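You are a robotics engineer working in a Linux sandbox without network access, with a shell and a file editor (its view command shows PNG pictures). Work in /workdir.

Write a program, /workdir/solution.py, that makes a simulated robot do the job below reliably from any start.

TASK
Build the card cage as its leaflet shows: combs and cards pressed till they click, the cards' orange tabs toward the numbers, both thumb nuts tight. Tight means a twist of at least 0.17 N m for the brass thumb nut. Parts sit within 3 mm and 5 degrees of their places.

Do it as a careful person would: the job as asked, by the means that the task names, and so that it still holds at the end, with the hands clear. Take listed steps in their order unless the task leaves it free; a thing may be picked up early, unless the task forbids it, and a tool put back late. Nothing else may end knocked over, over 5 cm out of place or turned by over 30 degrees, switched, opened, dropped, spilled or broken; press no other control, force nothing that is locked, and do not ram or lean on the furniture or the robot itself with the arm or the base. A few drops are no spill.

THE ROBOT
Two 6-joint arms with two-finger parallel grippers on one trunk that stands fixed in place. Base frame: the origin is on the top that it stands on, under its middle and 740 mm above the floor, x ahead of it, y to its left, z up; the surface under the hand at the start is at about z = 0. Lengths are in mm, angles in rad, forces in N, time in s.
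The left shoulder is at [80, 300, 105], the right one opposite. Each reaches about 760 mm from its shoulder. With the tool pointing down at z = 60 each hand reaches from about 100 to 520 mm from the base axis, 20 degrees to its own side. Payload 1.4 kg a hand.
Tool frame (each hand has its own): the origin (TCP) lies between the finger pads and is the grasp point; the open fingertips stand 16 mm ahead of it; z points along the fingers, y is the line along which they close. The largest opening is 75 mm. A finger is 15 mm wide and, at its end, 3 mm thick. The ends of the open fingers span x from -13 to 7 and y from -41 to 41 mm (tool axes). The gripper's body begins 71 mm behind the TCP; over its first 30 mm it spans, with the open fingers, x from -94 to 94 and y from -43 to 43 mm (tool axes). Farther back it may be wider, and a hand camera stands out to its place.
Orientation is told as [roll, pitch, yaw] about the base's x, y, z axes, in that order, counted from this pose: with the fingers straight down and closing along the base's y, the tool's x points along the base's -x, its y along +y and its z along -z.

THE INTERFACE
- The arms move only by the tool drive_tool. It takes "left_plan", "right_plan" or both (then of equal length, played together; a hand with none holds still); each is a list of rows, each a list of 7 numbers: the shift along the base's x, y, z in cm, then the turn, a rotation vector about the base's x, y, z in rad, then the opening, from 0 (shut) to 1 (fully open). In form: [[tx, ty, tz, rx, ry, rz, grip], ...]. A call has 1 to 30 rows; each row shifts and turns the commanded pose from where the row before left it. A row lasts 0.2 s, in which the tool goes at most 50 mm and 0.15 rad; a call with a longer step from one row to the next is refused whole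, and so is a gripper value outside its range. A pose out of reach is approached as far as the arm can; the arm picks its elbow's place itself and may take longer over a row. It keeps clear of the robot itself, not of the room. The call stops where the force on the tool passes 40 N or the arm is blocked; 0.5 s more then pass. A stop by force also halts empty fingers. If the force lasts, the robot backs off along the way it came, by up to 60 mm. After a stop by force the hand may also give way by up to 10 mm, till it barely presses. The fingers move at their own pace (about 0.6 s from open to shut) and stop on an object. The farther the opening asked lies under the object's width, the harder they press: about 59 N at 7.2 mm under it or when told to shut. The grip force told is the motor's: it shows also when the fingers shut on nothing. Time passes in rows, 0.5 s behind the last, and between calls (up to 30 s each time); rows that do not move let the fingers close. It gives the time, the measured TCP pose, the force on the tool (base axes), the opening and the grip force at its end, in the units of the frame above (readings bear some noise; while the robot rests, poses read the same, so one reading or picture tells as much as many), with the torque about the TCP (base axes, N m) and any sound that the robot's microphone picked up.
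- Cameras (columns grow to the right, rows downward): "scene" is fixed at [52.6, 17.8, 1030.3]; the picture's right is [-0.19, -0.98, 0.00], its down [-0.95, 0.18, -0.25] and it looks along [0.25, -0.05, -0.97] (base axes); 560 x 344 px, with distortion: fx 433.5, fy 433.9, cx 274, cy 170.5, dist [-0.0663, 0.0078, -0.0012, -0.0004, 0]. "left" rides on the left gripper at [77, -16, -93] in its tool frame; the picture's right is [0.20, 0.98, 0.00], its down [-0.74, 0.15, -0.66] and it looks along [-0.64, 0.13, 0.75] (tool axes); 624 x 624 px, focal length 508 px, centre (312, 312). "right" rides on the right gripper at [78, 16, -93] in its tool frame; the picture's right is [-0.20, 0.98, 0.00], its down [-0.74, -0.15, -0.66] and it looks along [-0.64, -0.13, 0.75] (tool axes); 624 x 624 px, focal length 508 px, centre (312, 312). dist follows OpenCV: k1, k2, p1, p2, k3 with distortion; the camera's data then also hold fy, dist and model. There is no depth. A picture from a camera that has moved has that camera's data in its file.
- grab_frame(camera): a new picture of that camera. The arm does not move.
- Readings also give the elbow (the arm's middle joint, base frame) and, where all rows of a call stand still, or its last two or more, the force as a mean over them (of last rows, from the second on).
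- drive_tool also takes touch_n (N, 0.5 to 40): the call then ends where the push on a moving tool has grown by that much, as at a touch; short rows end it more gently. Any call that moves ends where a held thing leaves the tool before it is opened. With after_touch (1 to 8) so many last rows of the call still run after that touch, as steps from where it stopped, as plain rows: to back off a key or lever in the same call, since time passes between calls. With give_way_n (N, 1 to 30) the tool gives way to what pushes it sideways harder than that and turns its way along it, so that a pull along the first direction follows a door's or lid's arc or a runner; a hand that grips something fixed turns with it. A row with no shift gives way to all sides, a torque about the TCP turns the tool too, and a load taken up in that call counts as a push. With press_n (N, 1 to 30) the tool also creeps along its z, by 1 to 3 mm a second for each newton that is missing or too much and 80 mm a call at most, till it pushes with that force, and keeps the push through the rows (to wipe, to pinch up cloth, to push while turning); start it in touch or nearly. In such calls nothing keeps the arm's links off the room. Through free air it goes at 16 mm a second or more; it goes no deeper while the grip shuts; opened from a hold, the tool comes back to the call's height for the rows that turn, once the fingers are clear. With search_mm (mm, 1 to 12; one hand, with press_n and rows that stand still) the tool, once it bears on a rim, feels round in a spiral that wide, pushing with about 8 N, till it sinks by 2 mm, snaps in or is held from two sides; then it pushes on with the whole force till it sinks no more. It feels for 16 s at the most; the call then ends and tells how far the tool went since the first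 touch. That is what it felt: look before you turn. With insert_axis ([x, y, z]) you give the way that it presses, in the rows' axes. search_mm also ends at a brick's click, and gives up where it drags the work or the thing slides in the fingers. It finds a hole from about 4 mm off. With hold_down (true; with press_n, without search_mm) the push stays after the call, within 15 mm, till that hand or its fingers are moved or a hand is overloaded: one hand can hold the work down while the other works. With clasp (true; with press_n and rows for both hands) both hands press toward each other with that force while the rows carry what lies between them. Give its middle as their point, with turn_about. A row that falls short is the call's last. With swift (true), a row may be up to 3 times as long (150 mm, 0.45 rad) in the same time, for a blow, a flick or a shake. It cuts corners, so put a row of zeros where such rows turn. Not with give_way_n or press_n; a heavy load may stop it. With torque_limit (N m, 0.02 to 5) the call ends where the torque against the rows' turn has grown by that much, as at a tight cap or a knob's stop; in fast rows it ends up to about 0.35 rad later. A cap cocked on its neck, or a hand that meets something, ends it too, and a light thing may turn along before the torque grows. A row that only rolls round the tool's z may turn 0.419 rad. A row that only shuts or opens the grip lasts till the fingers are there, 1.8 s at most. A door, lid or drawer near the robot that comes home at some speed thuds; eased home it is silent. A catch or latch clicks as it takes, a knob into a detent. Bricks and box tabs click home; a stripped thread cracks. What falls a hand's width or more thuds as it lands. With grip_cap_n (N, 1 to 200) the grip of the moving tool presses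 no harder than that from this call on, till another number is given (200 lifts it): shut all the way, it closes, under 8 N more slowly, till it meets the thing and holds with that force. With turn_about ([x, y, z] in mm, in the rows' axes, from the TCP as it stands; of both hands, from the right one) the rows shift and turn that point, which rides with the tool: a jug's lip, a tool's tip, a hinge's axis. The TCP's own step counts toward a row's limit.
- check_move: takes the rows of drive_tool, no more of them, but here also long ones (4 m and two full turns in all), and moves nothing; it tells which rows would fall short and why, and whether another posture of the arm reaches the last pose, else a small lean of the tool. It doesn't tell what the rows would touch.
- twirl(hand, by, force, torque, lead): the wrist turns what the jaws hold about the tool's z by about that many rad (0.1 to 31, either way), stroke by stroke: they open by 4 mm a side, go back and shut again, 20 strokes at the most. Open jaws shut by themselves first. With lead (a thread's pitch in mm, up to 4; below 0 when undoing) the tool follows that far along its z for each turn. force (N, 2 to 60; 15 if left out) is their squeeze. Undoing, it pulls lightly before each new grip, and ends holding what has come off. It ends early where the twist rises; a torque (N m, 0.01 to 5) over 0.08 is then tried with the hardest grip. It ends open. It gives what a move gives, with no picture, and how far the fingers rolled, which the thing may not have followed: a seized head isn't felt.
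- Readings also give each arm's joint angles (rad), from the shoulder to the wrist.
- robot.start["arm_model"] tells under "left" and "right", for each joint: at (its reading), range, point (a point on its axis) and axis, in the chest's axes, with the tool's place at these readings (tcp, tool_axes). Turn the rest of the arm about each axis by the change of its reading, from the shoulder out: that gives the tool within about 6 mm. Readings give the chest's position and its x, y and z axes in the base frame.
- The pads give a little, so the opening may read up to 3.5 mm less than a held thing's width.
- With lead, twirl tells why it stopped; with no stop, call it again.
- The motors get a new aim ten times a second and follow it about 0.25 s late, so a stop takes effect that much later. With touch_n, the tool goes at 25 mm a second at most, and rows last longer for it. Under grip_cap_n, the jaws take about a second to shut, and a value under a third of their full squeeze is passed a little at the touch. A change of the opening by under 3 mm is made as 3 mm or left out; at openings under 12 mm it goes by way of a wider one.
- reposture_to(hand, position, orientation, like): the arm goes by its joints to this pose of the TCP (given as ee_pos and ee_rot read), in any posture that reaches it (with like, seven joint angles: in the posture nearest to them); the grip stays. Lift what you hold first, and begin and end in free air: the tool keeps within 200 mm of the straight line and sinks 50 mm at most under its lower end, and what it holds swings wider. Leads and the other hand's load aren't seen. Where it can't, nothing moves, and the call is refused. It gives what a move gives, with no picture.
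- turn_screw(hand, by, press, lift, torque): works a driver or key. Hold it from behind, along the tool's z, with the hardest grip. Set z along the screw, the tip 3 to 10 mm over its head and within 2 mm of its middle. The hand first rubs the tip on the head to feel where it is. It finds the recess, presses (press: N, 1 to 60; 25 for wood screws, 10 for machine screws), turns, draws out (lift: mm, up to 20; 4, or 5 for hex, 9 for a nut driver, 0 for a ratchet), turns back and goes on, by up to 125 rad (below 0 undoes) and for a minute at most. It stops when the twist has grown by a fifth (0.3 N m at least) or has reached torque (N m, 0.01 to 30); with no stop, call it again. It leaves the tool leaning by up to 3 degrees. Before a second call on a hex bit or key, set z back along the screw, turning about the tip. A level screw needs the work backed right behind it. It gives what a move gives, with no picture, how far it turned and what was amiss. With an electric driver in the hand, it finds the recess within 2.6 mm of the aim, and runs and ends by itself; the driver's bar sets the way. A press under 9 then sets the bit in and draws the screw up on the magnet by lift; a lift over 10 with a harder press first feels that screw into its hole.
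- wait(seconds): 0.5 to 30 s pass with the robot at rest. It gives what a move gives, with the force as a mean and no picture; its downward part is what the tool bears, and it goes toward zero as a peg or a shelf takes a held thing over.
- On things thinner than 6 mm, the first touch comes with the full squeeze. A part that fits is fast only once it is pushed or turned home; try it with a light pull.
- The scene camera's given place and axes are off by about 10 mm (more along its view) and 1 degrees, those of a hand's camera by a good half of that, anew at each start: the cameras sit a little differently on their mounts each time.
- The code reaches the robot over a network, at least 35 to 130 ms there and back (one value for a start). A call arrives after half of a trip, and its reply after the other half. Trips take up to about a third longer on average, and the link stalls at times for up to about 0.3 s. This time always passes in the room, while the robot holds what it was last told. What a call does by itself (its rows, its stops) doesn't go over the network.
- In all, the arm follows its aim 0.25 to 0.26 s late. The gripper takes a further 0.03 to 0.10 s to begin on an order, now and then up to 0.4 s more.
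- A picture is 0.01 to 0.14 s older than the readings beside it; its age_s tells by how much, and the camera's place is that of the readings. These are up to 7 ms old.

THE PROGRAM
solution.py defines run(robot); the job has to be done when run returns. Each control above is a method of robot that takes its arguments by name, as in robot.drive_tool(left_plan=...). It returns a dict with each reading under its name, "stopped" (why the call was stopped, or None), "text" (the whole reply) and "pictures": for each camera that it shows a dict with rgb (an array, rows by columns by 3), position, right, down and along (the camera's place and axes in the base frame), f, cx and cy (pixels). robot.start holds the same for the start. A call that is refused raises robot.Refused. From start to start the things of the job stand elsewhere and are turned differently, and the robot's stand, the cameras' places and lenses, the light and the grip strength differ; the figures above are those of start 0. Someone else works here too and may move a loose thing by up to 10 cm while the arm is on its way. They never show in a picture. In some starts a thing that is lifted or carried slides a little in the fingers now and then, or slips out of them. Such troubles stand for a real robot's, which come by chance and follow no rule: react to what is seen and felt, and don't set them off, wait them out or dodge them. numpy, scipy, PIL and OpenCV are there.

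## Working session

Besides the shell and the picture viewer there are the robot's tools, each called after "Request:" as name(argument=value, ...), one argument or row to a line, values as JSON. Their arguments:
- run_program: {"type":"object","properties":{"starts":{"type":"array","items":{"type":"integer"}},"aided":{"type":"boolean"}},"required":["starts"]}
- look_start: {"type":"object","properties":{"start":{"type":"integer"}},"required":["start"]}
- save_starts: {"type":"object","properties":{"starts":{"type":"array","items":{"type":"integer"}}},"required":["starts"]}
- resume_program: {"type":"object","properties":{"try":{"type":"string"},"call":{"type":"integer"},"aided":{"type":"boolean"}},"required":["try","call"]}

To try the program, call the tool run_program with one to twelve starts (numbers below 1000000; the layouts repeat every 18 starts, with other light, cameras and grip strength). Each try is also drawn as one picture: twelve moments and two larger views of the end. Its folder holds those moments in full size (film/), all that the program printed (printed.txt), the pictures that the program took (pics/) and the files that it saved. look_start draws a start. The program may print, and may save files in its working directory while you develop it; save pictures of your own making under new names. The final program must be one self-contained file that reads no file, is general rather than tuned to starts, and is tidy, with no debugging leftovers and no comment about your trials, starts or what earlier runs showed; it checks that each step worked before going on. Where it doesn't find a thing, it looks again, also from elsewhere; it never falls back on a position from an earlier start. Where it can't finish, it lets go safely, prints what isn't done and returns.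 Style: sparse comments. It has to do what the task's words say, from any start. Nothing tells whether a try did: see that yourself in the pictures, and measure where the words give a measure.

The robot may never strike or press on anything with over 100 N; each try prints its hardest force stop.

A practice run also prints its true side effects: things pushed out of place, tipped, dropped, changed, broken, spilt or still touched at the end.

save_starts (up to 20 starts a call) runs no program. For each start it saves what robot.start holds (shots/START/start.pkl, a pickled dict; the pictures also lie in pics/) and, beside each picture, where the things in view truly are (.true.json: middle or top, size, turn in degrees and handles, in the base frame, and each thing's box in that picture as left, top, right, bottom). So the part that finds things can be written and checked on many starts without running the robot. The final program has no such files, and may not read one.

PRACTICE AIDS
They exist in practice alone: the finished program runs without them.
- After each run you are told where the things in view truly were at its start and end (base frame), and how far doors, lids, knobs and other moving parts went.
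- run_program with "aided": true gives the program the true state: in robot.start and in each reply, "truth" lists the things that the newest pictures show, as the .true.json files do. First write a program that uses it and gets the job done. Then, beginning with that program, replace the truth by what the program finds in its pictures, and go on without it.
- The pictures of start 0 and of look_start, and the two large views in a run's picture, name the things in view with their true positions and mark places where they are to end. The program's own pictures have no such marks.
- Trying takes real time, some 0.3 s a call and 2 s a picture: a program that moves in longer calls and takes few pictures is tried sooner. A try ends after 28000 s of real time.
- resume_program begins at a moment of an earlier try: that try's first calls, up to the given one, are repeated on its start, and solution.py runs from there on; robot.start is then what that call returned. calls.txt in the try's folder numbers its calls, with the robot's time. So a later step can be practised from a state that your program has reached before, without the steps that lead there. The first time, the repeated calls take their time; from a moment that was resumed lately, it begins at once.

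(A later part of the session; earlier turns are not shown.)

```bash
cd /workdir; cat dev/lg; grep -n "close to the robot\|would meet" runs/043_start{57,60,68,65}/dev.txt | cut -c1-330
```

```text
#!/bin/bash
# lg RUN [from-regex] [to-regex]
sed -n "/${2:-.}/,/${3:-^ZZZ}/p" /workdir/runs/$1/dev.txt | sed 's/stopped in row \([0-9]*\).*asked;[^]]*\]/touch \1/' | grep -v "^    refine\|^> reach_for\|^< reach_for\|^> fit\|^< fit\|^> recover" | cut -c1-${W:-160}
runs/043_start57/dev.txt:591:   [589] right drive_tool ["right hand out of reach, approached as far as the arm can: row 1 (row 1: the arm would meet the robot's body; short by 3.0 mm and 0.0 rad)"] [ 0.4 -0.2  1.3]
runs/043_start57/dev.txt:592:< reach_for TROUBLE the arm comes too close to the robot
runs/043_start57/dev.txt:595:< take TROUBLE the arm comes too close to the robot
runs/043_start57/dev.txt:598:< fit TROUBLE the arm comes too close to the robot
runs/043_start57/dev.txt:600:PRINT trying again: the arm comes too close to the robot
runs/043_start57/dev.txt:605:   [596] left drive_tool ["left hand out of reach, approached as far as the arm can: row 4 (row 4: the arm would meet the robot's body; short by 3.0 mm and 0.0 rad)"] [-0.2  0.8  0.2]
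runs/043_start57/dev.txt:606:< reach_for TROUBLE the arm comes too close to the robot
runs/043_start57/dev.txt:609:< take TROUBLE the arm comes too close to the robot
runs/043_start57/dev.txt:612:< fit TROUBLE the arm comes too close to the robot
runs/043_start57/dev.txt:614:PRINT trying again: the arm comes too close to the robot
runs/043_start60/dev.txt:841:   [761] left drive_tool ["left hand out of reach, approached as far as the arm can: row 4 (row 4: the arm would meet the robot's body; short by 7.0 mm and 0.0 rad)"] [-0.6  2.4 -0.4]
runs/043_start60/dev.txt:842:< reach_for TROUBLE the arm comes too close to the robot
runs/043_start60/dev.txt:845:< take TROUBLE the arm comes too close to the robot
runs/043_start60/dev.txt:848:< fit TROUBLE the arm comes too close to the robot
runs/043_start60/dev.txt:850:PRINT trying again: the arm comes too close to the robot
runs/043_start60/dev.txt:855:   [764] left drive_tool ["left hand out of reach, approached as far as the arm can: row 3 (row 3: the arm would meet the robot's body; short by 7.0 mm and 0.0 rad)"] [-0.2  0.3 -0.1]
runs/043_start60/dev.txt:856:< reach_for TROUBLE the arm comes too close to the robot
runs/043_start60/dev.txt:859:< take TROUBLE the arm comes too close to the robot
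runs/043_start60/dev.txt:862:< fit TROUBLE the arm comes too close to the robot
runs/043_start60/dev.txt:864:PRINT trying again: the arm comes too close to the robot
runs/043_start60/dev.txt:869:   [767] left drive_tool ["left hand out of reach, approached as far as the arm can: row 2 (row 2: the arm would meet the robot's body; short by 8.0 mm and 0.0 rad)"] [ 1.  -0.3  0.1]
runs/043_start60/dev.txt:870:< reach_for TROUBLE the arm comes too close to the robot
runs/043_start60/dev.txt:873:< take TROUBLE the arm comes too close to the robot
runs/043_start60/dev.txt:876:< fit TROUBLE the arm comes too close to the robot
runs/043_start60/dev.txt:878:PRINT trying again: the arm comes too close to the robot
runs/043_start60/dev.txt:950:   [874] left drive_tool ['left hand out of reach, approached as far as the arm can: row 2 (row 2: the arm would meet the other arm; short by 6.0 mm and 0.0 rad)'] [-0.2 -0.1  0.8]
runs/043_start60/dev.txt:951:< reach_for TROUBLE the arm comes too close to the robot
runs/043_start60/dev.txt:954:< take TROUBLE the arm comes too close to the robot
runs/043_start60/dev.txt:957:< fit TROUBLE the arm comes too close to the robot
runs/043_start60/dev.txt:959:PRINT trying again: the arm comes too close to the robot
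runs/043_start68/dev.txt:195:   [203] right drive_tool ['right hand out of reach, approached as far as the arm can: row 3 (row 3: the arm would meet the other arm; short by 3.0 mm and 0.0 rad)'] [-0.1  0.   0.1]
runs/043_start68/dev.txt:196:< insert TROUBLE the arm comes too close to the robot
runs/043_start68/dev.txt:199:< fit TROUBLE the arm comes too close to the robot
runs/043_start68/dev.txt:201:PRINT trying again: the arm comes too close to the robot
runs/043_start65/dev.txt:816:   [745] left drive_tool ['left hand out of reach, approached as far as the arm can: row 3 (row 3: the arm would meet the other arm; short by 4.0 mm and 0.0 rad)'] [-1.2  2.9 -1.6]
runs/043_start65/dev.txt:817:< insert TROUBLE the arm comes too close to the robot
runs/043_start65/dev.txt:820:< fit TROUBLE the arm comes too close to the robot
runs/043_start65/dev.txt:822:PRINT trying again: the arm comes too close to the robot
```

```bash
cd /workdir; W=220 dev/lg 043_start60 "CHECKPOINT 11" | head -120
```

```text
CHECKPOINT 11 call 756 time 1152.2
real time 1407 cpu 227
> take [756] t=1152 real=1411 nut [ 156. -206.    7.] l 0.4 G[-2  7 20] z[ 0.1 -0.5 -0.9] sp24
  pic 252 [760] left nut 54/54 [-0.4 -5.   4.8 -0.5  0.2 -0.1]  
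   [761] left drive_tool ["left hand out of reach, approached as far as the arm can: row 4 (row 4: the arm would meet the robot's body; short by 7.0 mm and 0.0 rad)"] [-0.6  2.4 -0.4]
      truth brass thumb nut [153.0, -205.0, 7.0] 100.0 0
< take TROUBLE the arm comes too close to the robot
< take widths [49.0, 31.9] [ 156.  -210.1    9.7]
      truth brass thumb nut [153.0, -205.0, 7.0] 100.0 0
PRINT trying again: the arm comes too close to the robot
> take [761] t=1166 real=1418 nut [ 156. -210.   10.] l 0.4 G[-2  7 20] z[ 0.1 -0.5 -0.9] sp24
  pic 253 [763] left nut 54/54 [-0.7 -0.3  2.  -0.4  0.1 -0. ]  
   [764] left drive_tool ["left hand out of reach, approached as far as the arm can: row 3 (row 3: the arm would meet the robot's body; short by 7.0 mm and 0.0 rad)"] [-0.2  0.3 -0.1]
      truth brass thumb nut [153.0, -205.0, 7.0] 100.0 0
< take TROUBLE the arm comes too close to the robot
< take widths [49.0, 31.9] [ 155.4 -210.3   11.1]
      truth brass thumb nut [153.0, -205.0, 7.0] 100.0 0
PRINT trying again: the arm comes too close to the robot
> take [764] t=1170 real=1422 nut [ 155. -210.   11.] l 0.4 G[-2  7 20] z[ 0.1 -0.5 -0.9] sp24
  pic 254 [766] left nut 54/54 [ 0.4  0.1  0.3 -0.1  0.2 -0. ]  
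   [767] left drive_tool ["left hand out of reach, approached as far as the arm can: row 2 (row 2: the arm would meet the robot's body; short by 8.0 mm and 0.0 rad)"] [ 1.  -0.3  0.1]
      truth brass thumb nut [153.0, -205.0, 7.0] 100.0 0
< take TROUBLE the arm comes too close to the robot
< take widths [49.0, 31.9] [ 155.8 -210.2   11.4]
      truth brass thumb nut [153.0, -205.0, 7.0] 100.0 0
PRINT trying again: the arm comes too close to the robot
> drag [767] t=1173 real=1425 nut [ 156. -210.   11.]
  DRAG nut [ 156. -210.   11.] ('right', array([ 153., -210.,   21.]), array([ 0.,  0., -1.]), [[16, 16], [48, 40], [72, 72]]) cpu 2
   [774] right drive_tool ["touch 10 [ 0.1 -1.1  0.5]
    push 8 F [ 0.6 -0.8 13. ] T [-0.01 -0.06 -0.03] None
    push 8 F [-1.2  0.2  2.8] T [ 0.03 -0.04  0.  ] None
    push 0 F [-0.7 -1.5  0.3] T [0.   0.   0.01] None
    push 0 F [-1.3 -0.6 -0.4] T [ 0.01  0.   -0.01] None
    push 0 F [-0.8 -0.3 -0.4] T [-0.01  0.02  0.  ] None
> seek [785] t=1209 real=1449 nut [ 222. -147.   11.]
  pic 256 [790] right cage 180/225 [-1.   1.1 -0.6 -0.   0.1  0.2]  
  pic 257 [792] right cage None  
  HUNT nut views 256 257 patch 133.0 -235.0 311.0 -58.0 -> 0.73 [ 167. -192.    2.] tilt 7 truth {(163.0, -192.0, 7.0): 0} cpu 1
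  pic 258 [794] right cage None  
  pic 259 [796] right cage None  
  pic 260 [798] right cage None  
  HUNT nut views 256 260 patch 108.0 -250.0 226.0 -133.0 -> 0.55 [ 167. -190.    6.] tilt 45 truth {(163.0, -192.0, 7.0): 0} cpu 2
  pic 261 [800] right cage 74/78 [-0.8  1.4  0.4  0.1  0.   0.1]  
  pic 262 [802] right cage 244/271 [-1.1 -1.3 -1.2  0.   0.2 -0.2]  
  pic 263 [804] right cage 66/73 [-1.   2.1 -0.5  0.1  0.1  0.1]  
  pic 264 [806] right cage None  
  pic 265 [808] right cage None  
  pic 266 [810] right cage 151/207 [-0.7  1.3 -0.4  0.1  0.1  0.1]  
  HUNT nut views 256 266 patch 53.0 -315.0 391.0 22.0 -> 0.54 [ 166. -191.    9.] tilt 149 truth {(163.0, -192.0, 7.0): 0} cpu 4
  pic 267 [812] right cage None  
  pic 268 [814] right cage None  
  pic 269 [816] right cage None  
  HUNT nut views 256 269 patch 107.0 -250.0 225.0 -132.0 -> 0.54 [ 166. -190.    6.] tilt 43 truth {(163.0, -192.0, 7.0): 0} cpu 5
  pic 270 [818] right cage 34/48 [ 0.5 -2.5 -2.2 -0.2  0.  -0.1]  
  pic 271 [820] right cage None  
  pic 272 [822] right cage None  
  pic 273 [824] right cage 165/210 [ 0.7  0.2  0.1  0.  -0.  -0.1]  
  pic 274 [826] right cage 31/38 [ 0.6 -1.7 -1.7 -0.1  0.  -0.1]  
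  pic 275 [828] right cage None  
  pic 276 [830] right cage None  
  pic 277 [832] right cage 153/230 [ 0.1  0.4 -0.   0.   0.  -0.1]  
  pic 278 [834] right cage None  
  pic 279 [837] left cage 64/70 [-4.1  3.2 -7.3  0.5  0.3 -0.1]  
  pic 280 [839] left cage 203/209 [-1.8  1.  -3.6  0.3  0.2 -0.2]  
  pic 281 [841] left cage None  
  pic 282 [843] left cage None  
  pic 283 [845] left cage 172/187 [-1.1  0.8 -1.1  0.2  0.1 -0.1]  
  pic 284 [847] left cage None  
  pic 285 [849] left cage None  
  pic 286 [851] left cage None  
  pic 287 [853] left cage 111/181 [ 0.1  1.1  0.3  0.  -0.1 -0.1]  
  pic 288 [855] left cage None  
  pic 289 [858] left cage None  
  pic 290 [860] left cage None  
  pic 291 [862] left cage 122/168 [-0.9  1.8 -2.2  0.2  0.1  0. ]  
  HUNT nut views 256 291 patch 20.0 -420.0 660.0 365.0 -> 0.52 [ 164. -191.    6.] tilt 29 truth {(163.0, -192.0, 7.0): 0} cpu 13
  pic 292 [865] right cage None  
  pic 293 [867] right cage None  
  pic 294 [869] right cage 42/57 [-0.6  0.9 -1.1 -0.   0.1  0.1]  
  HUNT nut views 256 294 patch 105.0 -250.0 223.0 -132.0 -> 0.58 [ 167. -190.    6.] tilt 41 truth {(163.0, -192.0, 7.0): 0} cpu 8
> take [869] t=1423 real=1638 nut [ 167. -190.    6.] l 1.3 G[11  3 19] z[-0.7 -0.2 -0.7] sp24
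  pic 295 [873] left nut None  
   [874] left drive_tool ['left hand out of reach, approached as far as the arm can: row 2 (row 2: the arm would meet the other arm; short by 6.0 mm and 0.0 rad)'] [-0.2 -0.1  0.8]
      truth brass thumb nut [163.0, -192.0, 7.0] 100.0 0
< take TROUBLE the arm comes too close to the robot
< take widths [49.0, 75.0] [ 166.8 -190.1    6.1]
      truth brass thumb nut [163.0, -192.0, 7.0] 100.0 0
PRINT trying again: the arm comes too close to the robot
> take [874] t=1442 real=1647 nut [ 167. -190.    6.] l 1.3 G[11  3 19] z[-0.7 -0.2 -0.7] sp24
  pic 296 [876] left nut None  
> lose [876] t=1443 real=1649 nut [ 167. -190.    6.]
< lose TROUBLE the nut is not where it was
< take TROUBLE the nut is not where it was
PRINT trying again: the nut is not where it was
> seek [876] t=1443 real=1649 nut [ 167. -190.    6.]
Traceback (most recent call last):
  File "solution.py", line 2420, in run
    try: _run(robot)
         ~~~~^^^^^^^
  File "solution.py", line 2276, in run
    do_step(cell, parts, k)
    ~~~~~~~^^^^^^^^^^^^^^^^
  File "solution.py", line 2408, in do_step
    _do_step(cell, parts, k); checkpoint(cell, parts, k)
    ~~~~~~~~^^^^^^^^^^^^^^^^
  File "solution.py", line 2262, in do_step
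    persist(cell, lambda: fit(cell, part, goals[0]))
    ~~~~~~~^^^^^^^^^^^^^^^^^^^^^^^^^^^^^^^^^^^^^^^^^
  File "solution.py", line 2236, in persist
    return action()
  File "solution.py", line 2262, in <lambda>
    persist(cell, lambda: fit(cell, part, goals[0]))
                          ~~~^^^^^^^^^^^^^^^^^^^^^^
  File "solution.py", line 2377, in g
    try: r = f(cell, *a, **k)
             ~^^^^^^^^^^^^^^^
  File "solution.py", line 2247, in fit
    seek(cell, part)
    ~~~~^^^^^^^^^^^^
  File "solution.py", line 2377, in g
```

```bash
cd /workdir; grep -n "TRUNK\|def hand_balls" -A6 lib/d_parts.py | head -80; cat lib/j_survey.py
```

```text
88:TRUNK = Shape([(V, None) for V in STANDS], bulk=STANDS)
89-MIRROR = np.diag([1., -1, 1, 1])
90-
91-
92-def hand_covers(tool, width):
93-    apart = T(p=[0, width / 2, 0])
94-    return [(FINGER, tool @ apart), (FINGER, tool @ MIRROR @ apart), (PALM, tool)]
--
119:def hand_balls(width):
120-    finger = FINGER_BALLS + [0, width / 2, 0, 0]
121-    return np.vstack([finger, finger * [1, -1, 1, 1], HAND_BALLS])
122-
123-
124-class Thing:
125-    """Something in the room. What has to be looked for has a kind."""
# ---------------------------------------------------------------- getting to know the room

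PLAINNESS = ('bar', 'red card', 'green card', 'yellow card', 'blue card', 'pillar', 'nut', 'black card', 'comb',
             'white card')


def learn_camera(arm):
    """Finds the camera's white and its place on the hand."""
    views = []
    for turn in (0, .45, .9):
        q = ik(arm.side, T(DOWN, [220, 300 * SIGN[arm.side], 140]))
        arm.move(np.r_[-turn * SIGN[arm.side], q[1:]])
        views.append(arm.look())
    arm.white = table_white(views)
    arm.find_mount([view.picture for view in views])
    arm.park()


def spot_cage(view, near):
    """The share of the cage's outline that a view shows at the likeliest place, and that place."""
    plan = Plan([view], near[:2] - (200, 300), near[:2] + (200, 300), [])
    fits = [search(CAGE, M @ T(p=[0, k * PITCH, 0]), spread(25, .06), view, [])
            for score, M in plan.candidates(BOARD_TOP, T(p=[0, 0, BOARD]), np.arange(-6, 7) * .08, 2)
            for k in (0, 2, -2) if score > .1]
    fit = max(fits, key=lambda fit: 3 * fit.found - 2 * max(fit.count, 150), default=None)
    if not fit or fit.found < 100:
        return 0, None
    ray = fit.M[:3, 3] - view.eye
    return fit.share, T(Rz(gap(fit.M, T())[5]), view.eye + ray * (BOARD - view.eye[2]) / ray[2])


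def find_cage(cell):
    """Finds the cage in a view that holds all of it, as its slots are easily miscounted."""
    outskirts = box((-60, 0, 60), (-140, 0, 140), [0])
    for y, arm in itertools.product((-140, 60, -300, 260), cell.arms[::-1]):
        M, views = T(p=[390, y, BOARD]), []
        while len(views) < 3 and (view := cell.glance(arm, at(M, outskirts), 400, views)):
            views.append(view)
            share, M = spot_cage(view, M[:3, 3])
            if share < .55:
                break
            if share > .9 - .05 * len(views) and cell.shown(view.C, at(M, outskirts * .85), view.covers).mean() > .75:
                cell.cage = Thing('cage', CAGE, M)
                cell.forget(FRAME, spread([25, 25, .3], [.001, .001, .1]))
                if cell.sight(view, cell.cage, share - .05, 100):
                    cell.add(cell.cage)
                    return arm
                cell.cage = None
    raise Trouble('the cage is not to be seen')


def calibrate(cell, arm):
    """Learns an arm's errors from views of the cage."""
    views = []
    for _ in range(9):
        view = cell.glance(arm, at(cell.cage.M, box((-50, 0, 50), np.arange(-2, 3) * 55, [13])), 240, views)
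        views += [view] if view else []
        anchored = [view for view in views if view.anchor is not None]
        if len(anchored) == 5:
            break
    return anchored


def patch(cell, x=(-400, 240), y=(-365, 485)):
    """Corners of a patch of the table, given from the cage's middle."""
    middle = cell.cage.M[:2, 3]
    return np.maximum(middle + (x[0], y[0]), (20, -900)), middle + (x[1], y[1])


def find_leaflet(cell, views):
    for times in (2, 4):
        cell.scan(*patch(cell, (60, 140), (-340, 340)), times, views)
        plan = Plan(views, *patch(cell, (50, 220), (-365, 400)), cell.scenery())
        score, M = plan.candidates(LEAFLET_FOOT, T(), np.arange(-20, 21) * .015, 1)[0]
        if score > .35:
            cell.add(Thing('leaflet', LEAFLET, M @ T(p=[85, 0, 0])))
            cell.unseen.pop()
            return


def variants(thing, M):
    """Poses that are easily mistaken for M."""
    if thing.kind is COMBS:
        over = [M @ T(Rx(PI), [0, 0, 35.2])] if M[2, 2] < .5 else []
        return [M @ T(p=[0, y, 0]) for y in (14, -14, 28, -28)] + over
    if thing.kind is BARS:
        level = T(Rz(np.arctan2(-M[0, 1], M[1, 1])), at(M, BAR.middle))
        return [level @ T(Ry(roll)) @ T(p=-BAR.middle) for roll in (0, .25, -.25, .5, -.5)]
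    return [M @ T(Rz(PI))] if thing.kind is CARD_KIND else []


def find(cell, things, views, low, high):
    """Looks for things within a patch of the table, and gives those that it has not found."""
    plan, missing = Plan(views, low, high, cell.scenery()), []
    for thing in things:
        kind = thing.kind
        stand = [kind.stand] if kind.stand else []
        taken = [each.centre for each in cell.things if each.name == 'stand' and kind is RESTS]

        def tried(M):
            return refine(thing.shape, M, kind.doubt, views, cell.scenery() + [(shape, M) for shape in stand])

        options = [option for rest, angles in kind.rests
                   for option in plan.candidates(thing.shape, rest, angles, 3, taken)]
        fits = [tried(M) for score, M in options if score > max(.15, .65 * max(map(first, options)))]
        for share, M in sorted(fits, key=first, reverse=True)[:1 + (kind is COMBS)]:
            fits += map(tried, variants(thing, M) if share > .25 else [])
        share, M = max(fits, key=first, default=(0, None))
        if share > (.6 if kind is RESTS else .47):
            thing.M = M
            new = [thing] + [Thing('stand', shape, M) for shape in stand]
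            plan.cover([(each.shape, each.M) for each in map(cell.add, new)])
        else:
            missing.append(thing)
    return missing


def hunt(cell, part, views, low, high, levels=np.arange(2, 135, 4)):
    """How well the likeliest pose of a part fits some views, and that pose; the part may lie in any way."""
    shape = part.shape

    def tried(score, M):
        share, M = refine(shape, M, spread(4, .08), views, cell.scenery(part))
        return share * np.sqrt(score / options[0][0]), M, score

    options = [(score, M) for score, M in Plan(views, low, high, cell.scenery(part)).poses(shape, levels, 10)
               if (np.abs(at(M, shape.middle)[:2] - (low + high) / 2) < (high - low) / 2 + 15).all()]
    fits = []
    for score, M in options:
        if score > max(map(first, fits), default=0) ** 2 * options[0][0] and score > 0:
            fits.append(tried(score, M))
    if not fits:
        return 0, None
    _, M, score = max(fits, key=first)
    turned = [Rx(PI)] * (part.kind in (COMBS, NUTS)) + [Ry(PI / 2)] * (part.kind in (COMBS, BARS))
    fits += [tried(score, M @ pivot(R, shape.middle)) for R in turned]
    fits += [tried(score, max(fits, key=first)[1] @ T(p=[0, y, 0])) for y in (14, -14) * (part.kind is COMBS)]
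    quality, M, _ = max(fits, key=first)
    return quality, M @ pivot(Ry(PI), shape.middle) if part.kind is BARS and M[2, 2] < 0 else M


def explore(cell):
    """Calibrates the arms and finds everything; gives the parts."""
    for arm in cell.arms:
        arm.park()
    for arm in cell.arms:
        learn_camera(arm)
    arm = find_cage(cell)
    views = calibrate(cell, arm)
    cell.add(Thing('bench', BENCH, cell.cage.M))
    cell.unseen[1:] = [block((cell.cage.M[0, 3] + 62, 900), (-900, 900), (0, 275))]
    views += calibrate(cell, arm.other)
    cell.fix_frame()
    for view in views:
        D = cell.cage.M @ inv(view.anchor)
        view.C, view.covers = D @ view.C, [(shape, D @ M) for shape, M in view.covers]
    cell.things[-1].M = cell.cage.M
    find_leaflet(cell, views)
    parts = [Thing(name, shape, kind=kind) for name, shape, kind, _ in STEPS]
    missing = [Thing('tray', TRAY, kind=TRAYS)] + sorted(parts, key=lambda part: PLAINNESS.index(part.name))
    missing += [Thing('rest', REST, kind=RESTS) for _ in range(2)]
    for times in (3, 5, 8):
        missing = find(cell, missing, cell.scan(*patch(cell), times, views), *patch(cell))
        if not set(missing) & set(parts):
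            break
    del cell.unseen[0]
    return parts
```

```bash
cd /workdir; tail -32 runs/043_start60/dev.txt | cut -c1-150; sed -n 60,135p lib/d_parts.py
```

```text
  File "solution.py", line 2236, in persist
    return action()
  File "solution.py", line 2262, in <lambda>
    persist(cell, lambda: fit(cell, part, goals[0]))
                          ~~~^^^^^^^^^^^^^^^^^^^^^^
  File "solution.py", line 2377, in g
    try: r = f(cell, *a, **k)
             ~^^^^^^^^^^^^^^^
  File "solution.py", line 2247, in fit
    seek(cell, part)
    ~~~~^^^^^^^^^^^^
  File "solution.py", line 2377, in g
    try: r = f(cell, *a, **k)
             ~^^^^^^^^^^^^^^^
  File "solution.py", line 1792, in seek
    quality, M = hunt(cell, part, cell.scan(*corners, times, views), *corners)
                 ~~~~^^^^^^^^^^^^^^^^^^^^^^^^^^^^^^^^^^^^^^^^^^^^^^^^^^^^^^^^^
  File "solution.py", line 2359, in hunt
    t = time.process_time(); q, M0 = _hunt(cell, part, views, low, high, *a); M = T() if M0 is None else M0
                                     ~~~~~^^^^^^^^^^^^^^^^^^^^^^^^^^^^^^^^^^
  File "solution.py", line 1390, in hunt
    options = [(score, M) for score, M in Plan(views, low, high, cell.scenery(part)).poses(shape, levels, 10)
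                                          ~~~~~~~~~~~~~~~~~~~~~~~~~~~~~~~~~~~~~~~~~~~~~~~~^^^^^^^^^^^^^^^^^^^
  File "solution.py", line 719, in poses
    n, volume = 24000, np.float64([self.layer(main, z) for z in levels]).ravel() + 1e-3
                                   ~~~~~~~~~~^^^^^^^^^
  File "solution.py", line 645, in layer
    self.layers[code, z] = (total / weight).astype(np.float32)
                           ^^^^^^^^^^^^^^^^^^^^^^^
AttributeError: 'float' object has no attribute 'astype'

real time 1653 cpu 303
             for flip in ([1, 1, 1], [1, -1, 1])
             for a, b, out, n in zip(corners, corners[1:], outward, (40, 5, 2, 12, 24)) for k in range(n)]
    return Shape([(box((-1, 1), (-1, 1), (-1, 1)), None)], marks)


CAGE, COMB, BAR, HOLDER = cage_shape(), comb_shape(), bar_shape(), holder_shape()
CARD = {colour: card_shape(colour) for colour in CARDS}
PILLAR = Shape([(rod(0, 0, 7.45, (0, 68.3)), 'brass')], hole(0, 0, 68.3, 2.5, 'brass'), 2)
PEG = Shape([(rod(0, 0, 12.9, (-4, 0)), 'black'), (rod(0, 0, 2, (0, 13), 4), None)],
            bulk=[box((-12, 12), (-12, 12), (-4, 0)), box((-2, 2), (-2, 2), (0, 13))])
NUT = Shape([(rod(0, 0, 12.55, (3.9, 13), 36), 'brass'), (rod(0, 0, 7.05, (0, 3.9), 18), 'brass')],
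            hole(0, 0, 13, 2.6, 'brass') + hole(0, 0, 0, 2.6, 'brass'), 2)
LEAFLET = Shape([(np.array([[x, y, z] for y in (-210, 210) for x, z in ((-96, 0), (96, 0), (0, 265))]), 'paper')], step=8)
LEAFLET.bulk = [(T(Ry(s * .348), [-s * 29, 0, 126]), np.array([20, 210, 141.])) for s in (1, -1)]
LEAFLET_FOOT = Shape([(box((-6, 6), (-210, 210), (0, 1)), 'paper')])
BOARD_TOP = Shape([(box((-52, 52), (-112, 112), (-1, 0)), 'green')])
BOUNDS = [box((-900, 600), (-900, -367), (-20, 1500)), box((320, 600), (-900, 1200), (-20, 1500)),
          box((-160, 600), (485, 1200), (-20, 275))]
BENCH = Shape([(V, None) for V in BOUNDS], bulk=BOUNDS)
TRAY = Shape([(box((-45, 45), (-45, 45), (0, 22)), 'red')], step=4)
REST = Shape([(box((-16, 16), (-5, 5), (0, 9)), 'black')], step=2)
FINGER = Shape(finger_solids())
PALM = Shape([(box((-100, 8), (-50, 50), (-100, -60)), None), (box((-84, -4), (-40, 40), (-200, -100)), None)])
CAMERA = Shape([(box((50, 115), (-40, 40), (-135, -70)), None), (box((-4, 60), (-14, 14), (-135, -100)), None)])
LINK = Shape([(box((-45, 45), (-45, 45), (-45, 305)), None)])
STANDS = [box((15, 105), (y - 45, y + 45), (0, 70)) for y in (300, -300)]
STANDS += [box((20, 100), (y - 102, y + 102), (0, 4)) for y in (300, -300)]
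STANDS += [box((-90, 42), (-48, 48), (0, 40)), box((-70, 15), (-28, 28), (0, 900))]
TRUNK = Shape([(V, None) for V in STANDS], bulk=STANDS)
MIRROR = np.diag([1., -1, 1, 1])


def hand_covers(tool, width):
    apart = T(p=[0, width / 2, 0])
    return [(FINGER, tool @ apart), (FINGER, tool @ MIRROR @ apart), (PALM, tool)]


def link_cover(a, b):
    along = unit(b - a)
    across = unit(np.cross(along, UP + [1e-6, 0, 0]))
    return LINK, T(np.array([across, np.cross(along, across), along]).T, a)


def finger_balls():
    balls = []
    for z in (14.5, 11, 7, 3, -2, -8, -15, -23, -33, -45, -59):
        r = np.interp(-z, (-16, 10.5, 35, 60), (1.5, 3.8, 8.9, 15))
        back = np.interp(-z, (-16, 35, 71), (-6, -51, -94))
        balls += [[x, r, z, r] for x in np.linspace(7.1 - r, back + r, int((7 - back) / (1.6 * r + 1.5)) + 1)]
    return np.array(balls)


FINGER_BALLS = finger_balls()
HAND_BALLS = np.array([[x, y, -82, 15] for x in (-80, -56, -32, -8) for y in (-32, -11, 11, 32)]
                      + [[-44, 0, z, 34] for z in (-110, -135, -160)] + [[-78, 0, -108, 20]]
                      + [[x, 0, -122 + x / 4, 13] for x in (-5, 15, 35, 55)]
                      + [[84, y, -101, 29] for y in (14, -14)], float)


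def hand_balls(width):
    finger = FINGER_BALLS + [0, width / 2, 0, 0]
    return np.vstack([finger, finger * [1, -1, 1, 1], HAND_BALLS])


class Thing:
    """Something in the room. What has to be looked for has a kind."""

    def __init__(self, name, shape, M=None, kind=None):
        self.name, self.shape, self.M, self.kind = name, shape, M, kind
        self.home, self.hemmed, self.misses, self.snags = None, None, 0, []
        self.fresh = self.doubtful = self.clicked = self.done = False

    @property
    def centre(self):
        return at(self.M, self.shape.middle)
```

```bash
cd /workdir; cat lib/f_find.py; W=200 dev/lg 043_start57 "CHECKPOINT 10" | grep -v "^  pic\|push" | head -90
```

```text
# ---------------------------------------------------------------- finding things

GRID = 2.5
CAMERA_DOUBT = spread(2.2, .008)


def refine(shape, M, cov, views, others):
    """Fits a shape in the views that show it best, each with its own camera error; gives share found and pose."""
    def worth(view):
        U = view.project(at(M, shape.P[outline(view, shape, M, others)[0]]))
        return len(U) * np.linalg.det(np.cov(U.T) + np.eye(2)) ** .3 if len(U) > 8 else 0

    near = [view for view in views if view.within(view.project(at(M, shape.corners[::3]))).any()]
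    fits = []
    for view in sorted(near, key=worth, reverse=True)[:6]:
        if fits and worth(view) == 0:
            break
        S = cov + CAMERA_DOUBT
        fits.append(fit := search(shape, M, S, view, others))
        if fit.share > .5:
            gain = cov @ np.linalg.inv(S)
            M, cov = nudge(M, gain @ gap(fit.M, M)), cov - gain @ (S - fit.cov) @ gain.T
    shares = sorted(fit.found / (fit.count + 3) for fit in fits) or [0]
    return np.average(shares, weights=np.linspace(1, 2, len(shares))), M


class Plan:
    """A patch of the table seen from above: maps of how well some views agree on a colour at a height."""

    def __init__(self, views, low, high, scenery):
        self.views, self.low, self.known = views, np.array(low, float), {}
        self.size = tuple(((np.array(high) - low) / GRID).astype(int)[::-1])
        self.ground = np.stack(np.meshgrid(*map(np.arange, self.size))[::-1], -1) * GRID + self.low
        for view in views:
            self.known[view] = (np.full(156 * 156, np.inf), np.full(156 * 156, NOTHING))
            self.cover(view.covers, [view])
        self.cover(scenery)

    def cover(self, things, views=None):
        """Notes known things, which hide what lies behind them and explain their own colour."""
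        self.layers = {}
        for view in views or self.views:
            pixels = (np.stack(np.meshgrid(np.arange(156), np.arange(156)), -1).reshape(-1, 2) + .5) * view.size / 156 - .5
            (far, colour), (nearest, colours) = cast(things, view.eye, view.rays(pixels)), self.known[view]
            colours[far < nearest] = colour[far < nearest]
            np.minimum(nearest, far, out=nearest)

    def layer(self, code, z):
        if (code, z) not in self.layers:
            X, total, weight = np.dstack([self.ground, np.full(self.size[::-1], z)]).astype(np.float32), 0, .5
            for view in self.views:
                far, colour = (a.reshape(156, 156) for a in self.known[view])
                explained = np.isin(colour, (code, HIDDEN, CODE['paper']))
                far = cv2.erode(np.where(explained, 0, np.minimum(far, 900)).astype(np.float32), np.ones((3, 3)))
                U = ((view.project(X) + .5) / view.size).astype(np.float32)
                like, far = (cv2.remap(a, U * len(a) - .5, None, cv2.INTER_LINEAR)
                             for a in (likeness(code, view.tones).astype(np.float32), far))
                distance = norm(X - view.eye)
                trust = (distance < far + 9) * ramp(distance, 750, 250)
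                total, weight = total + trust * like, weight + trust
            self.layers[code, z] = (total / weight).astype(np.float32)
        return self.layers[code, z]

    def candidates(self, shape, rest, turns, most, taken=()):
        """The best poses, with their scores, for a shape that rests in a given way and is turned by one of `turns`."""
        corners = at(rest, shape.corners)
        low, high = corners.min(0), corners.max(0)
        reach = np.arange(-(n := int(norm(corners[:, :2]).max() / GRID) + 5), n + 1) * GRID
        slices = []
        for share in (.6,) if high[2] - low[2] < 25 else (.3, .6, .93):
            z = round(low[2] + share * (high[2] - low[2]))
            X = at(inv(rest), box(reach, reach, [z]))
            masks = {}
            for E, code, _, _ in shape.parts:
                masks[code] = masks.get(code, False) | ((X @ E[:, :3].T + E[:, 3]).max(1) < 1.4).reshape(len(reach), -1)
            for code, mask in masks.items():
                if code > 0 and code != CODE['grey'] and mask.any():
                    inner, outer = (cv2.dilate(np.float32(mask), np.ones((k, k))) for k in (3, 9))
                    slices.append((self.layer(code, z), np.float32(mask / mask.sum() - .6 * (outer - inner) / (outer - inner).sum())))
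        scores = []
        for turn in turns:
            A = cv2.getRotationMatrix2D((n, n), np.degrees(turn), 1)
            scores.append(sum(cv2.filter2D(layer, -1, cv2.warpAffine(kernel, A, kernel.shape), borderType=cv2.BORDER_CONSTANT)
                              for layer, kernel in slices) / len(slices))
        best, turn, found = np.max(scores, 0), np.argmax(scores, 0), []
        for point in taken:
            best[norm((self.ground - point[:2]) / (55, 26)) < 1] = 0
        for _ in range(most):
            spot = np.unravel_index(best.argmax(), best.shape)
            found.append((best[spot], T(Rz(turns[turn[spot]]), [*self.ground[spot], 0]) @ rest))
            best[norm(self.ground - self.ground[spot]) < 10 + n * GRID * .4] = 0
        return found

    def evidence(self, view, codes):
        """Maps of how much each pixel speaks for some colours rather than for what is known, and of the free depth."""
        size = view.tones[0].shape
        far, colour = (cv2.resize(np.float32(a).reshape(156, 156), size, interpolation=0) for a in self.known[view])
        expected = np.zeros(size)
        for code in set(np.unique(colour).astype(int)) - {NOTHING}:
            like = 1 if code in (HIDDEN, CODE['paper']) else likeness(code, view.tones)
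            expected = np.maximum(expected, like * cv2.dilate(np.uint8(colour == code), np.ones((7, 7))))
        likes = [likeness(code, view.tones) for code in codes]
        maps = [cv2.GaussianBlur(np.float32(like - np.maximum(expected, 1 - like)), (0, 0), 1.5) for like in likes]
        far[[0, -1]] = far[:, [0, -1]] = 0
        return np.array(maps), far

    def poses(self, shape, levels, most):
        """The best poses for a shape that may lie or lean in any way, with the area in mm² that speaks for each."""
        points, normals, codes = shape.skin
        main, body = codes[0], points[codes == codes[0]]
        middle = (body.min(0) + body.max(0)) / 2
        points = points - middle
        codes, channel = np.unique(codes, return_inverse=True)
        evidence = {view: self.evidence(view, codes) for view in self.views}
        corners = box(*zip(shape.low, shape.high)) - middle

        def score(R, p):
            p[:, 2] = np.maximum(p[:, 2], -(R[:, 2] @ corners.T).min(1) - 3)
            total = np.zeros(len(R))
            for view, (maps, far) in evidence.items():
                i = np.nonzero(view.within(view.project(p), -150))[0]
                distance = norm(p[i] - view.eye)
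                facing = np.float32(np.einsum('ni,nij->nj', unit(view.eye - p[i]), R[i])) @ normals.T
                x, y, z = (np.float32(R[i].transpose(0, 2, 1) @ axis) @ points.T + np.float32((p[i] - view.eye) @ axis)[:, None]
                           for axis in view.C[:3, :3].T)
                u, v = (np.clip(a / np.maximum(z, 1) * np.float32(view.f / 2) + np.float32(c / 2), 0, len(far) - 1).astype(int)
                        for a, c in zip((x, y), view.c))
                seen = (facing > 0) & (x * x + y * y + z * z < (far[v, u] + 4) ** 2)
                total[i] += (maps[channel, v, u] * facing * seen).sum(1) * ramp(distance, 750, 250)
            return total

        def tilts(sizes):
            return Rotation.from_rotvec(RNG.normal(size=(len(sizes), 3)) * sizes[:, None]).as_matrix()

        n, volume = 24000, np.float64([self.layer(main, z) for z in levels]).ravel() + 1e-3
        seeds = [RNG.choice(len(odds), n // 2, p=odds / odds.sum()) for odds in (volume ** 2, volume ** 6)]
        level, spot = np.divmod(np.ravel(seeds), np.prod(self.size))
        p = np.c_[self.ground.reshape(-1, 2)[spot], levels[level]]
        R = Rotation.from_rotvec(RNG.uniform(-PI, PI, (n, 1)) * UP).as_matrix() @ tilts(RNG.random(n) ** 2 * .7)
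        R = R @ Rotation.create_group('O').as_matrix()[RNG.integers(24, size=n)]
        best, flips = score(R, p), Rotation.create_group('D2').as_matrix()
        for most_kept, rounds, size in ((2000, 15, 14), (500, 60, 9), (160, 150, 6)):
            cells = collections.defaultdict(itertools.count)
            keep = [k for k in np.argsort(-best) if next(cells[tuple(p[k] // 30)]) < most_kept / 12][:most_kept]
            R, p, best, n = R[keep], p[keep], best[keep], len(keep)
            for k in range(rounds):
                sizes = size * RNG.random(n) ** 1.5
                S = tilts(sizes / norm(points).max() * RNG.uniform(0, 2, n)) @ R @ flips[RNG.integers(4, size=n) * (k % 3 == 0)]
                q = p + RNG.normal(size=(n, 3)) * (sizes * RNG.random(n))[:, None]
                better = (new := score(S, q)) > best
                R[better], p[better], best[better] = S[better], q[better], new[better]
        found = []
        for k in np.argsort(-best):
            M = T(R[k], p[k]) @ T(p=-middle)
            if all(norm(at(M, shape.skin[0])[:, None] - at(N, shape.skin[0])).min(1).mean() > 7 for _, N in found):
                found.append((best[k], M))
        return found[:most]
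CHECKPOINT 10 call 581 time 895.4
real time 1095 cpu 180
> take [581] t=895 real=1098 bar [ 91. -15.  14.] r 1.7 G[  0 -18  17] z[ 0.   0.4 -0.9] sp24 skew -0.31
   [589] right drive_tool ["right hand out of reach, approached as far as the arm can: row 1 (row 1: the arm would meet the robot's body; short by 3.0 mm and 0.0 rad)"] [ 0.4 -0.2  1.3]
      truth locking bar [96.0, -16.0, 12.0] -79.0 17
< take TROUBLE the arm comes too close to the robot
< take widths [74.6, 44.3] [ 90.8 -13.6  14.6]
      truth locking bar [96.0, -16.0, 12.0] -79.0 17
PRINT trying again: the arm comes too close to the robot
> take [591] t=916 real=1112 bar [ 91. -14.  15.] l 2.2 G[ 0 19 14] z[ 0.  -0.5 -0.9] sp24 skew 0.25
   [596] left drive_tool ["left hand out of reach, approached as far as the arm can: row 4 (row 4: the arm would meet the robot's body; short by 3.0 mm and 0.0 rad)"] [-0.2  0.8  0.2]
      truth locking bar [96.0, -16.0, 12.0] -79.0 17
< take TROUBLE the arm comes too close to the robot
< take widths [43.7, 44.3] [ 90.5 -14.9  14.7]
      truth locking bar [96.0, -16.0, 12.0] -79.0 17
PRINT trying again: the arm comes too close to the robot
> drag [598] t=932 real=1125 bar [ 91. -15.  15.]
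  DRAG bar [ 91. -15.  15.] ('right', array([ 90., -10.,  22.]), array([ 0.,  0., -1.]), [[-8, -8], [-8, -40]]) cpu 2
   [608] right drive_tool ["touch 11 [ 0.2 -1.2  0. ]
> seek [617] t=967 real=1152 bar [ 81. -63.  15.]
  HUNT bar views 198 205 patch 20.0 -267.0 285.0 142.0 -> 0.92 [ 89. -47.   9.] tilt 1 truth {(95.0, -50.0, 10.0): 2} cpu 4
  HUNT bar views 198 208 patch 20.0 -222.0 264.0 127.0 -> 0.84 [ 90. -48.  11.] tilt 35 truth {(95.0, -50.0, 10.0): 2} cpu 6
> take [644] t=1018 real=1206 bar [ 90. -48.  11.] r 0.8 G[  0 -17  19] z[ 0.   0.2 -1. ] sp8
      truth locking bar [85.0, -52.0, 10.0] -82.0 2
> lose [651] t=1032 real=1216 bar [ 89. -48.  14.]
< lose TROUBLE the bar is not where it was
< take TROUBLE the bar is not where it was
PRINT trying again: the bar is not where it was
> seek [651] t=1032 real=1216 bar [ 89. -48.  14.]
  HUNT bar views 211 215 patch 20.0 -253.0 294.0 156.0 -> 0.87 [ 81. -51.   5.] tilt 4 truth {(85.0, -52.0, 10.0): 2} cpu 3
  HUNT bar views 211 218 patch 20.0 -226.0 256.0 123.0 -> 0.93 [ 80. -50.  12.] tilt 2 truth {(85.0, -52.0, 10.0): 2} cpu 4
> take [672] t=1103 real=1288 bar [ 80. -50.  12.] r 0.4 G[  0 -19  19] z[ 0.   0.3 -0.9] sp24
      truth locking bar [86.0, -51.0, 10.0] -82.0 2
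< take widths [74.6, 19.0] [ 81.1 -49.1  49.7]
      truth locking bar [86.0, -51.0, 47.0] -82.0 3
> examine [685] t=1122 real=1302 bar [ 81. -49.  50.]
  HUNT bar views 222 225 patch 107.0 -266.0 426.0 53.0 -> 0.84 [ 322. -256.   91.] tilt 27 truth {} cpu 6
> insert [694] t=1135 real=1331 right 
> enter [702] t=1152 real=1345  
< enter widths [74.6, 19.0] [315.3 -60.6  82.7]
      truth locking bar [318.0, -60.0, 86.0] -90.0 1
< insert widths [74.6, 32.0] [314.1 -60.2  83.9]
      truth locking bar [319.0, -60.0, 85.0] -90.0 1
CHECKPOINT 11 call 712 time 1162.7
real time 1359 cpu 241
> drag [712] t=1163 real=1364 nut [ 144. -400.    6.]
  DRAG nut [ 144. -400.    6.] None cpu 1
> set_down [712] t=1163 real=1366 nut [ 144. -400.    6.]
< set_down TROUBLE no hand gets at the nut
PRINT trying again: no hand gets at the nut
> drag [712] t=1163 real=1367 nut [ 144. -400.    6.]
  DRAG nut [ 144. -400.    6.] None cpu 1
> set_down [712] t=1163 real=1369 nut [ 144. -400.    6.]
< set_down TROUBLE no hand gets at the nut
PRINT trying again: no hand gets at the nut
> drag [712] t=1163 real=1371 nut [ 144. -400.    6.]
  DRAG nut [ 144. -400.    6.] None cpu 1
> set_down [712] t=1163 real=1373 nut [ 144. -400.    6.]
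< set_down TROUBLE no hand gets at the nut
PRINT trying again: no hand gets at the nut
> drag [712] t=1163 real=1375 nut [ 144. -400.    6.]
  DRAG nut [ 144. -400.    6.] None cpu 1
> set_down [712] t=1163 real=1377 nut [ 144. -400.    6.]
< set_down TROUBLE no hand gets at the nut
PRINT trying again: no hand gets at the nut
> drag [712] t=1163 real=1379 nut [ 144. -400.    6.]
  DRAG nut [ 144. -400.    6.] None cpu 2
> set_down [712] t=1163 real=1382 nut [ 144. -400.    6.]
< set_down TROUBLE no hand gets at the nut
PRINT trying again: no hand gets at the nut
> drag [712] t=1163 real=1384 nut [ 144. -400.    6.]
  DRAG nut [ 144. -400.    6.] None cpu 1
> set_down [712] t=1163 real=1386 nut [ 144. -400.    6.]
< set_down TROUBLE no hand gets at the nut
PRINT trying again: no hand gets at the nut
> drag [712] t=1163 real=1388 nut [ 144. -400.    6.]
  DRAG nut [ 144. -400.    6.] None cpu 1
> set_down [712] t=1163 real=1390 nut [ 144. -400.    6.]
> take [712] t=1163 real=1391 nut [ 144. -400.    6.] r 6.8 G[ 8  5 22] z[-0.5 -0.3 -0.8] sp14 skew 0.15
   [723] right drive_tool ["touch 5 [-0.4  0.5 -0.5]
      truth brass thumb nut [152.0, -397.0, 7.0] 18.0 9
< take widths [74.6, 23.2] [ 146.7 -398.3   41. ]
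      truth brass thumb nut [154.0, -397.0, 42.0] 18.0 10
< set_down widths [74.6, 39.1] [ 179.8 -100.7    6.5]
      truth brass thumb nut [186.0, -102.0, 7.0] 103.0 0
> take [738] t=1226 real=1436 nut [ 180. -101.    6.] l 0.3 G[-1  5 20] z[ 0.1 -0.3 -0.9] sp24
      truth brass thumb nut [187.0, -101.0, 7.0] 103.0 0
< take widths [23.5, 39.1] [ 182.  -102.4   42.5]
      truth brass thumb nut [186.0, -101.0, 44.0] 103.0 0
> insert [751] t=1246 real=1450 left 
```

```bash
cd /workdir; cat dev/fallen.py | head -30; cat dev/p7.py | head -30; tail -5 runs/043_start60/calls.txt | cut -c1-400; cat lib/a_base.py | sed -n 75,146p
```

```text
"cases of fallen parts from harness runs: cases(runs) yields (label, cell, part)"
import sys, re, os
os.chdir('/workdir/tmp')
exec(open('/workdir/dev/dv.py').read()); exec(open('/workdir/dev/log.py').read()); say=_print
KINDS={id(s):(n,k) for n,s,k,_ in STEPS}
def shape_of(name): return CARD.get(name) or globals().get(name)
def cases(runs):
  for run in runs:
    L=pickle.load(open(f'/workdir/runs/{run}/log.pkl','rb')); lines=open(f'/workdir/runs/{run}/dev.txt').read().split('\n'); seen=[]
    ck=sorted(glob.glob(f'/workdir/runs/{run}/ck_*.pkl'))[0].split('ck_')[1][:-4]
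    for i,l in enumerate(lines):
        m=re.match(r'  HUNT (.*?) views \d+ (\d+) .*-> (\S+) \[(.*?)\]',l)
        if not m or not re.match(r'> (take|drag|set_down)',lines[i+1]): continue
        name,idx,cen=m[1],int(m[2])+1,np.array(m[4].split(),float)
        if idx>=len(L) or any(n==name and norm(cen-c)<6 for n,c in seen): continue
        seen.append((name,cen))
        c,parts=restore(None,run+'/'+ck); e=L[idx]; c.things=[]; c.part=None; c.unseen=[]
        for a in c.arms: a.q=PARK[a.side].copy(); a.held=None
        for n,M,w in e['things']:
            if n=='CAGE':
                s=CAGE
                for x in (PIN_X,-PIN_X)[:e.get('combs',0)]: s=s.joined(COMB,T(p=[x,0,0]))
                c.cage=c.add(Thing('cage',s,M))
            else:
                s=shape_of(n); nm,k=KINDS.get(id(s),('stand' if s in(HOLDER,PEG) else n.lower(),None)); c.add(Thing(nm,s,M,k))
        mine=[t for t in c.things if t.name==name]
        if not mine: continue
        p=min(mine,key=lambda t:norm(t.centre-cen))
        if norm(p.centre-cen)>15: continue
        goal=[c.cage.M@s[3] for s in STEPS if s[0]==name][-1]
"route heights for carrying cards from holders to the cage"
exec(open('/workdir/dev/fallen.py').read())
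for ck in sys.argv[1:]:
    c,parts=restore(None,ck)
    for t in c.things+parts:
        for k,v in vars(Thing('',NUT)).items(): vars(t).setdefault(k,v)
    for a in c.arms: a.q=PARK[a.side].copy()
    out=[]; t=time.process_time()
    for k,(name,shape,kind,seat) in enumerate(STEPS):
        p=next(p for p in parts if p.name==name and not p.done); goal=c.cage.M@seat
        W=ways_to_take(c,p); w=plan(c,p,W,goal)
        if w and not w.meeting:
            a=w.first.arm; a.width=w.first.width; a.held=p; a.G=w.first.G; a.q=a.solve(moved(p.M@a.G,LIFT*UP)); a.G=w.last.G
            way=a.route(a.solve(moved(goal,(kind.stages[0][0]+10)*UP)@a.G))
            qs=[q for x,y in zip(way,way[1:]) for q in a.sweep(x,y,8)]; P=np.array([at(a.pose(q)@inv(a.G),shape.middle) for q in qs])
            out.append('%s z%.0f l%.0f'%(name[:3],P[:,2].max(),norm(np.diff(P,axis=0)).sum())); a.held=None; a.q=PARK[a.side].copy()
        p.M=goal; p.done=True
    _print(ck,'; '.join(out),'%.0fs'%(time.process_time()-t))
874 1442.0 s drive_tool
875 1443.3 s drive_tool
876 1443.4 s grab_frame
877 1449.6 s drive_tool
878 1450.7 s drive_tool
    return T(rotv(d[3:]) @ M[:3, :3], M[:3, 3] + d[:3])


def gap(A, B):
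    """The nudge that takes B to A."""
    return np.r_[A[:3, 3] - B[:3, 3], Rotation.from_matrix(A[:3, :3] @ B[:3, :3].T).as_rotvec()]


def norm(v):
    return np.linalg.norm(v, axis=-1)


def unit(v):
    return v / (norm(v)[..., None] + 1e-12)


def ramp(x, a, b):
    return np.clip((x - a) / (b - a), 0, 1)


def spread(mm, rad):
    return np.diag(np.r_[np.ones(3) * mm, np.ones(3) * rad] ** 2)


# ---------------------------------------------------------------- kinematics

SIGN = {'left': 1, 'right': -1}
DOWN = np.diag([-1., 1, -1])
FLANGE, TCP = Ry(PI / 2), np.array([166.3, 0, -44])
LOW = np.array([-2.5, -1.535, -1.1, -1.535, -1.42, -2.059])
HIGH = np.array([2.5, 2.059, 1.483, 1.535, 1.42, 2.059])


def chain(side, q):
    """The places of shoulder, elbow, forearm root and both wrist joints, and the tool's pose."""
    R = Rz(q[0])
    shoulder = np.array([60, 300 * SIGN[side], 105.]) + 20 * R[:, 0]
    R = R @ Ry(q[1])
    elbow = shoulder + 264 * R[:, 2]
    R = R @ Ry(q[2])
    root = elbow + R @ [40, 0, 60]
    wrist = root + 205 * R[:, 0]
    R = R @ Ry(q[3])
    swivel = wrist + 74 * R[:, 0]
    R = R @ Rz(q[4]) @ Rx(q[5])
    return np.array([shoulder, elbow, root, wrist, swivel]), T(R @ FLANGE, swivel + R @ TCP)


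def fk(side, q):
    return chain(side, q)[1]


def ik(side, M):
    """Joint angles for a tool pose; beyond their limits where it is out of reach."""
    R = M[:3, :3] @ FLANGE.T
    w = M[:3, 3] - R @ TCP - [60, 300 * SIGN[side], 105.]
    q1 = np.arctan2(w[1], w[0])
    Q = Rz(-q1) @ R
    pitch = np.arctan2(-Q[2, 0], Q[0, 0])
    r, z = np.hypot(w[0], w[1]) - 20 - 74 * np.cos(pitch), w[2] + 74 * np.sin(pitch)
    upper, fore, d = 264., np.hypot(245, 60), np.clip(np.hypot(r, z), 20, 516)
    q2 = np.arctan2(r, z) - np.arccos((upper ** 2 + d ** 2 - fore ** 2) / (2 * upper * d))
    q3 = PI / 2 + np.arctan2(60, 245) - np.arccos((upper ** 2 + fore ** 2 - d ** 2) / (2 * upper * fore))
    return np.array([q1, q2, q3, pitch - q2 - q3, np.arcsin(np.clip(Q[1, 0], -1, 1)), np.arctan2(-Q[1, 2], Q[1, 1])])


def leeway(q):
    """How far joint angles stay from their limits, and the wrist from the shoulder's axis."""
    out = 20 + 264 * np.sin(q[1]) + 245 * np.cos(q[1] + q[2]) + 60 * np.sin(q[1] + q[2]) + 74 * np.cos(q[1:4].sum())
    return min(np.min(q - LOW), np.min(HIGH - q), (out - 70) / 300)
```

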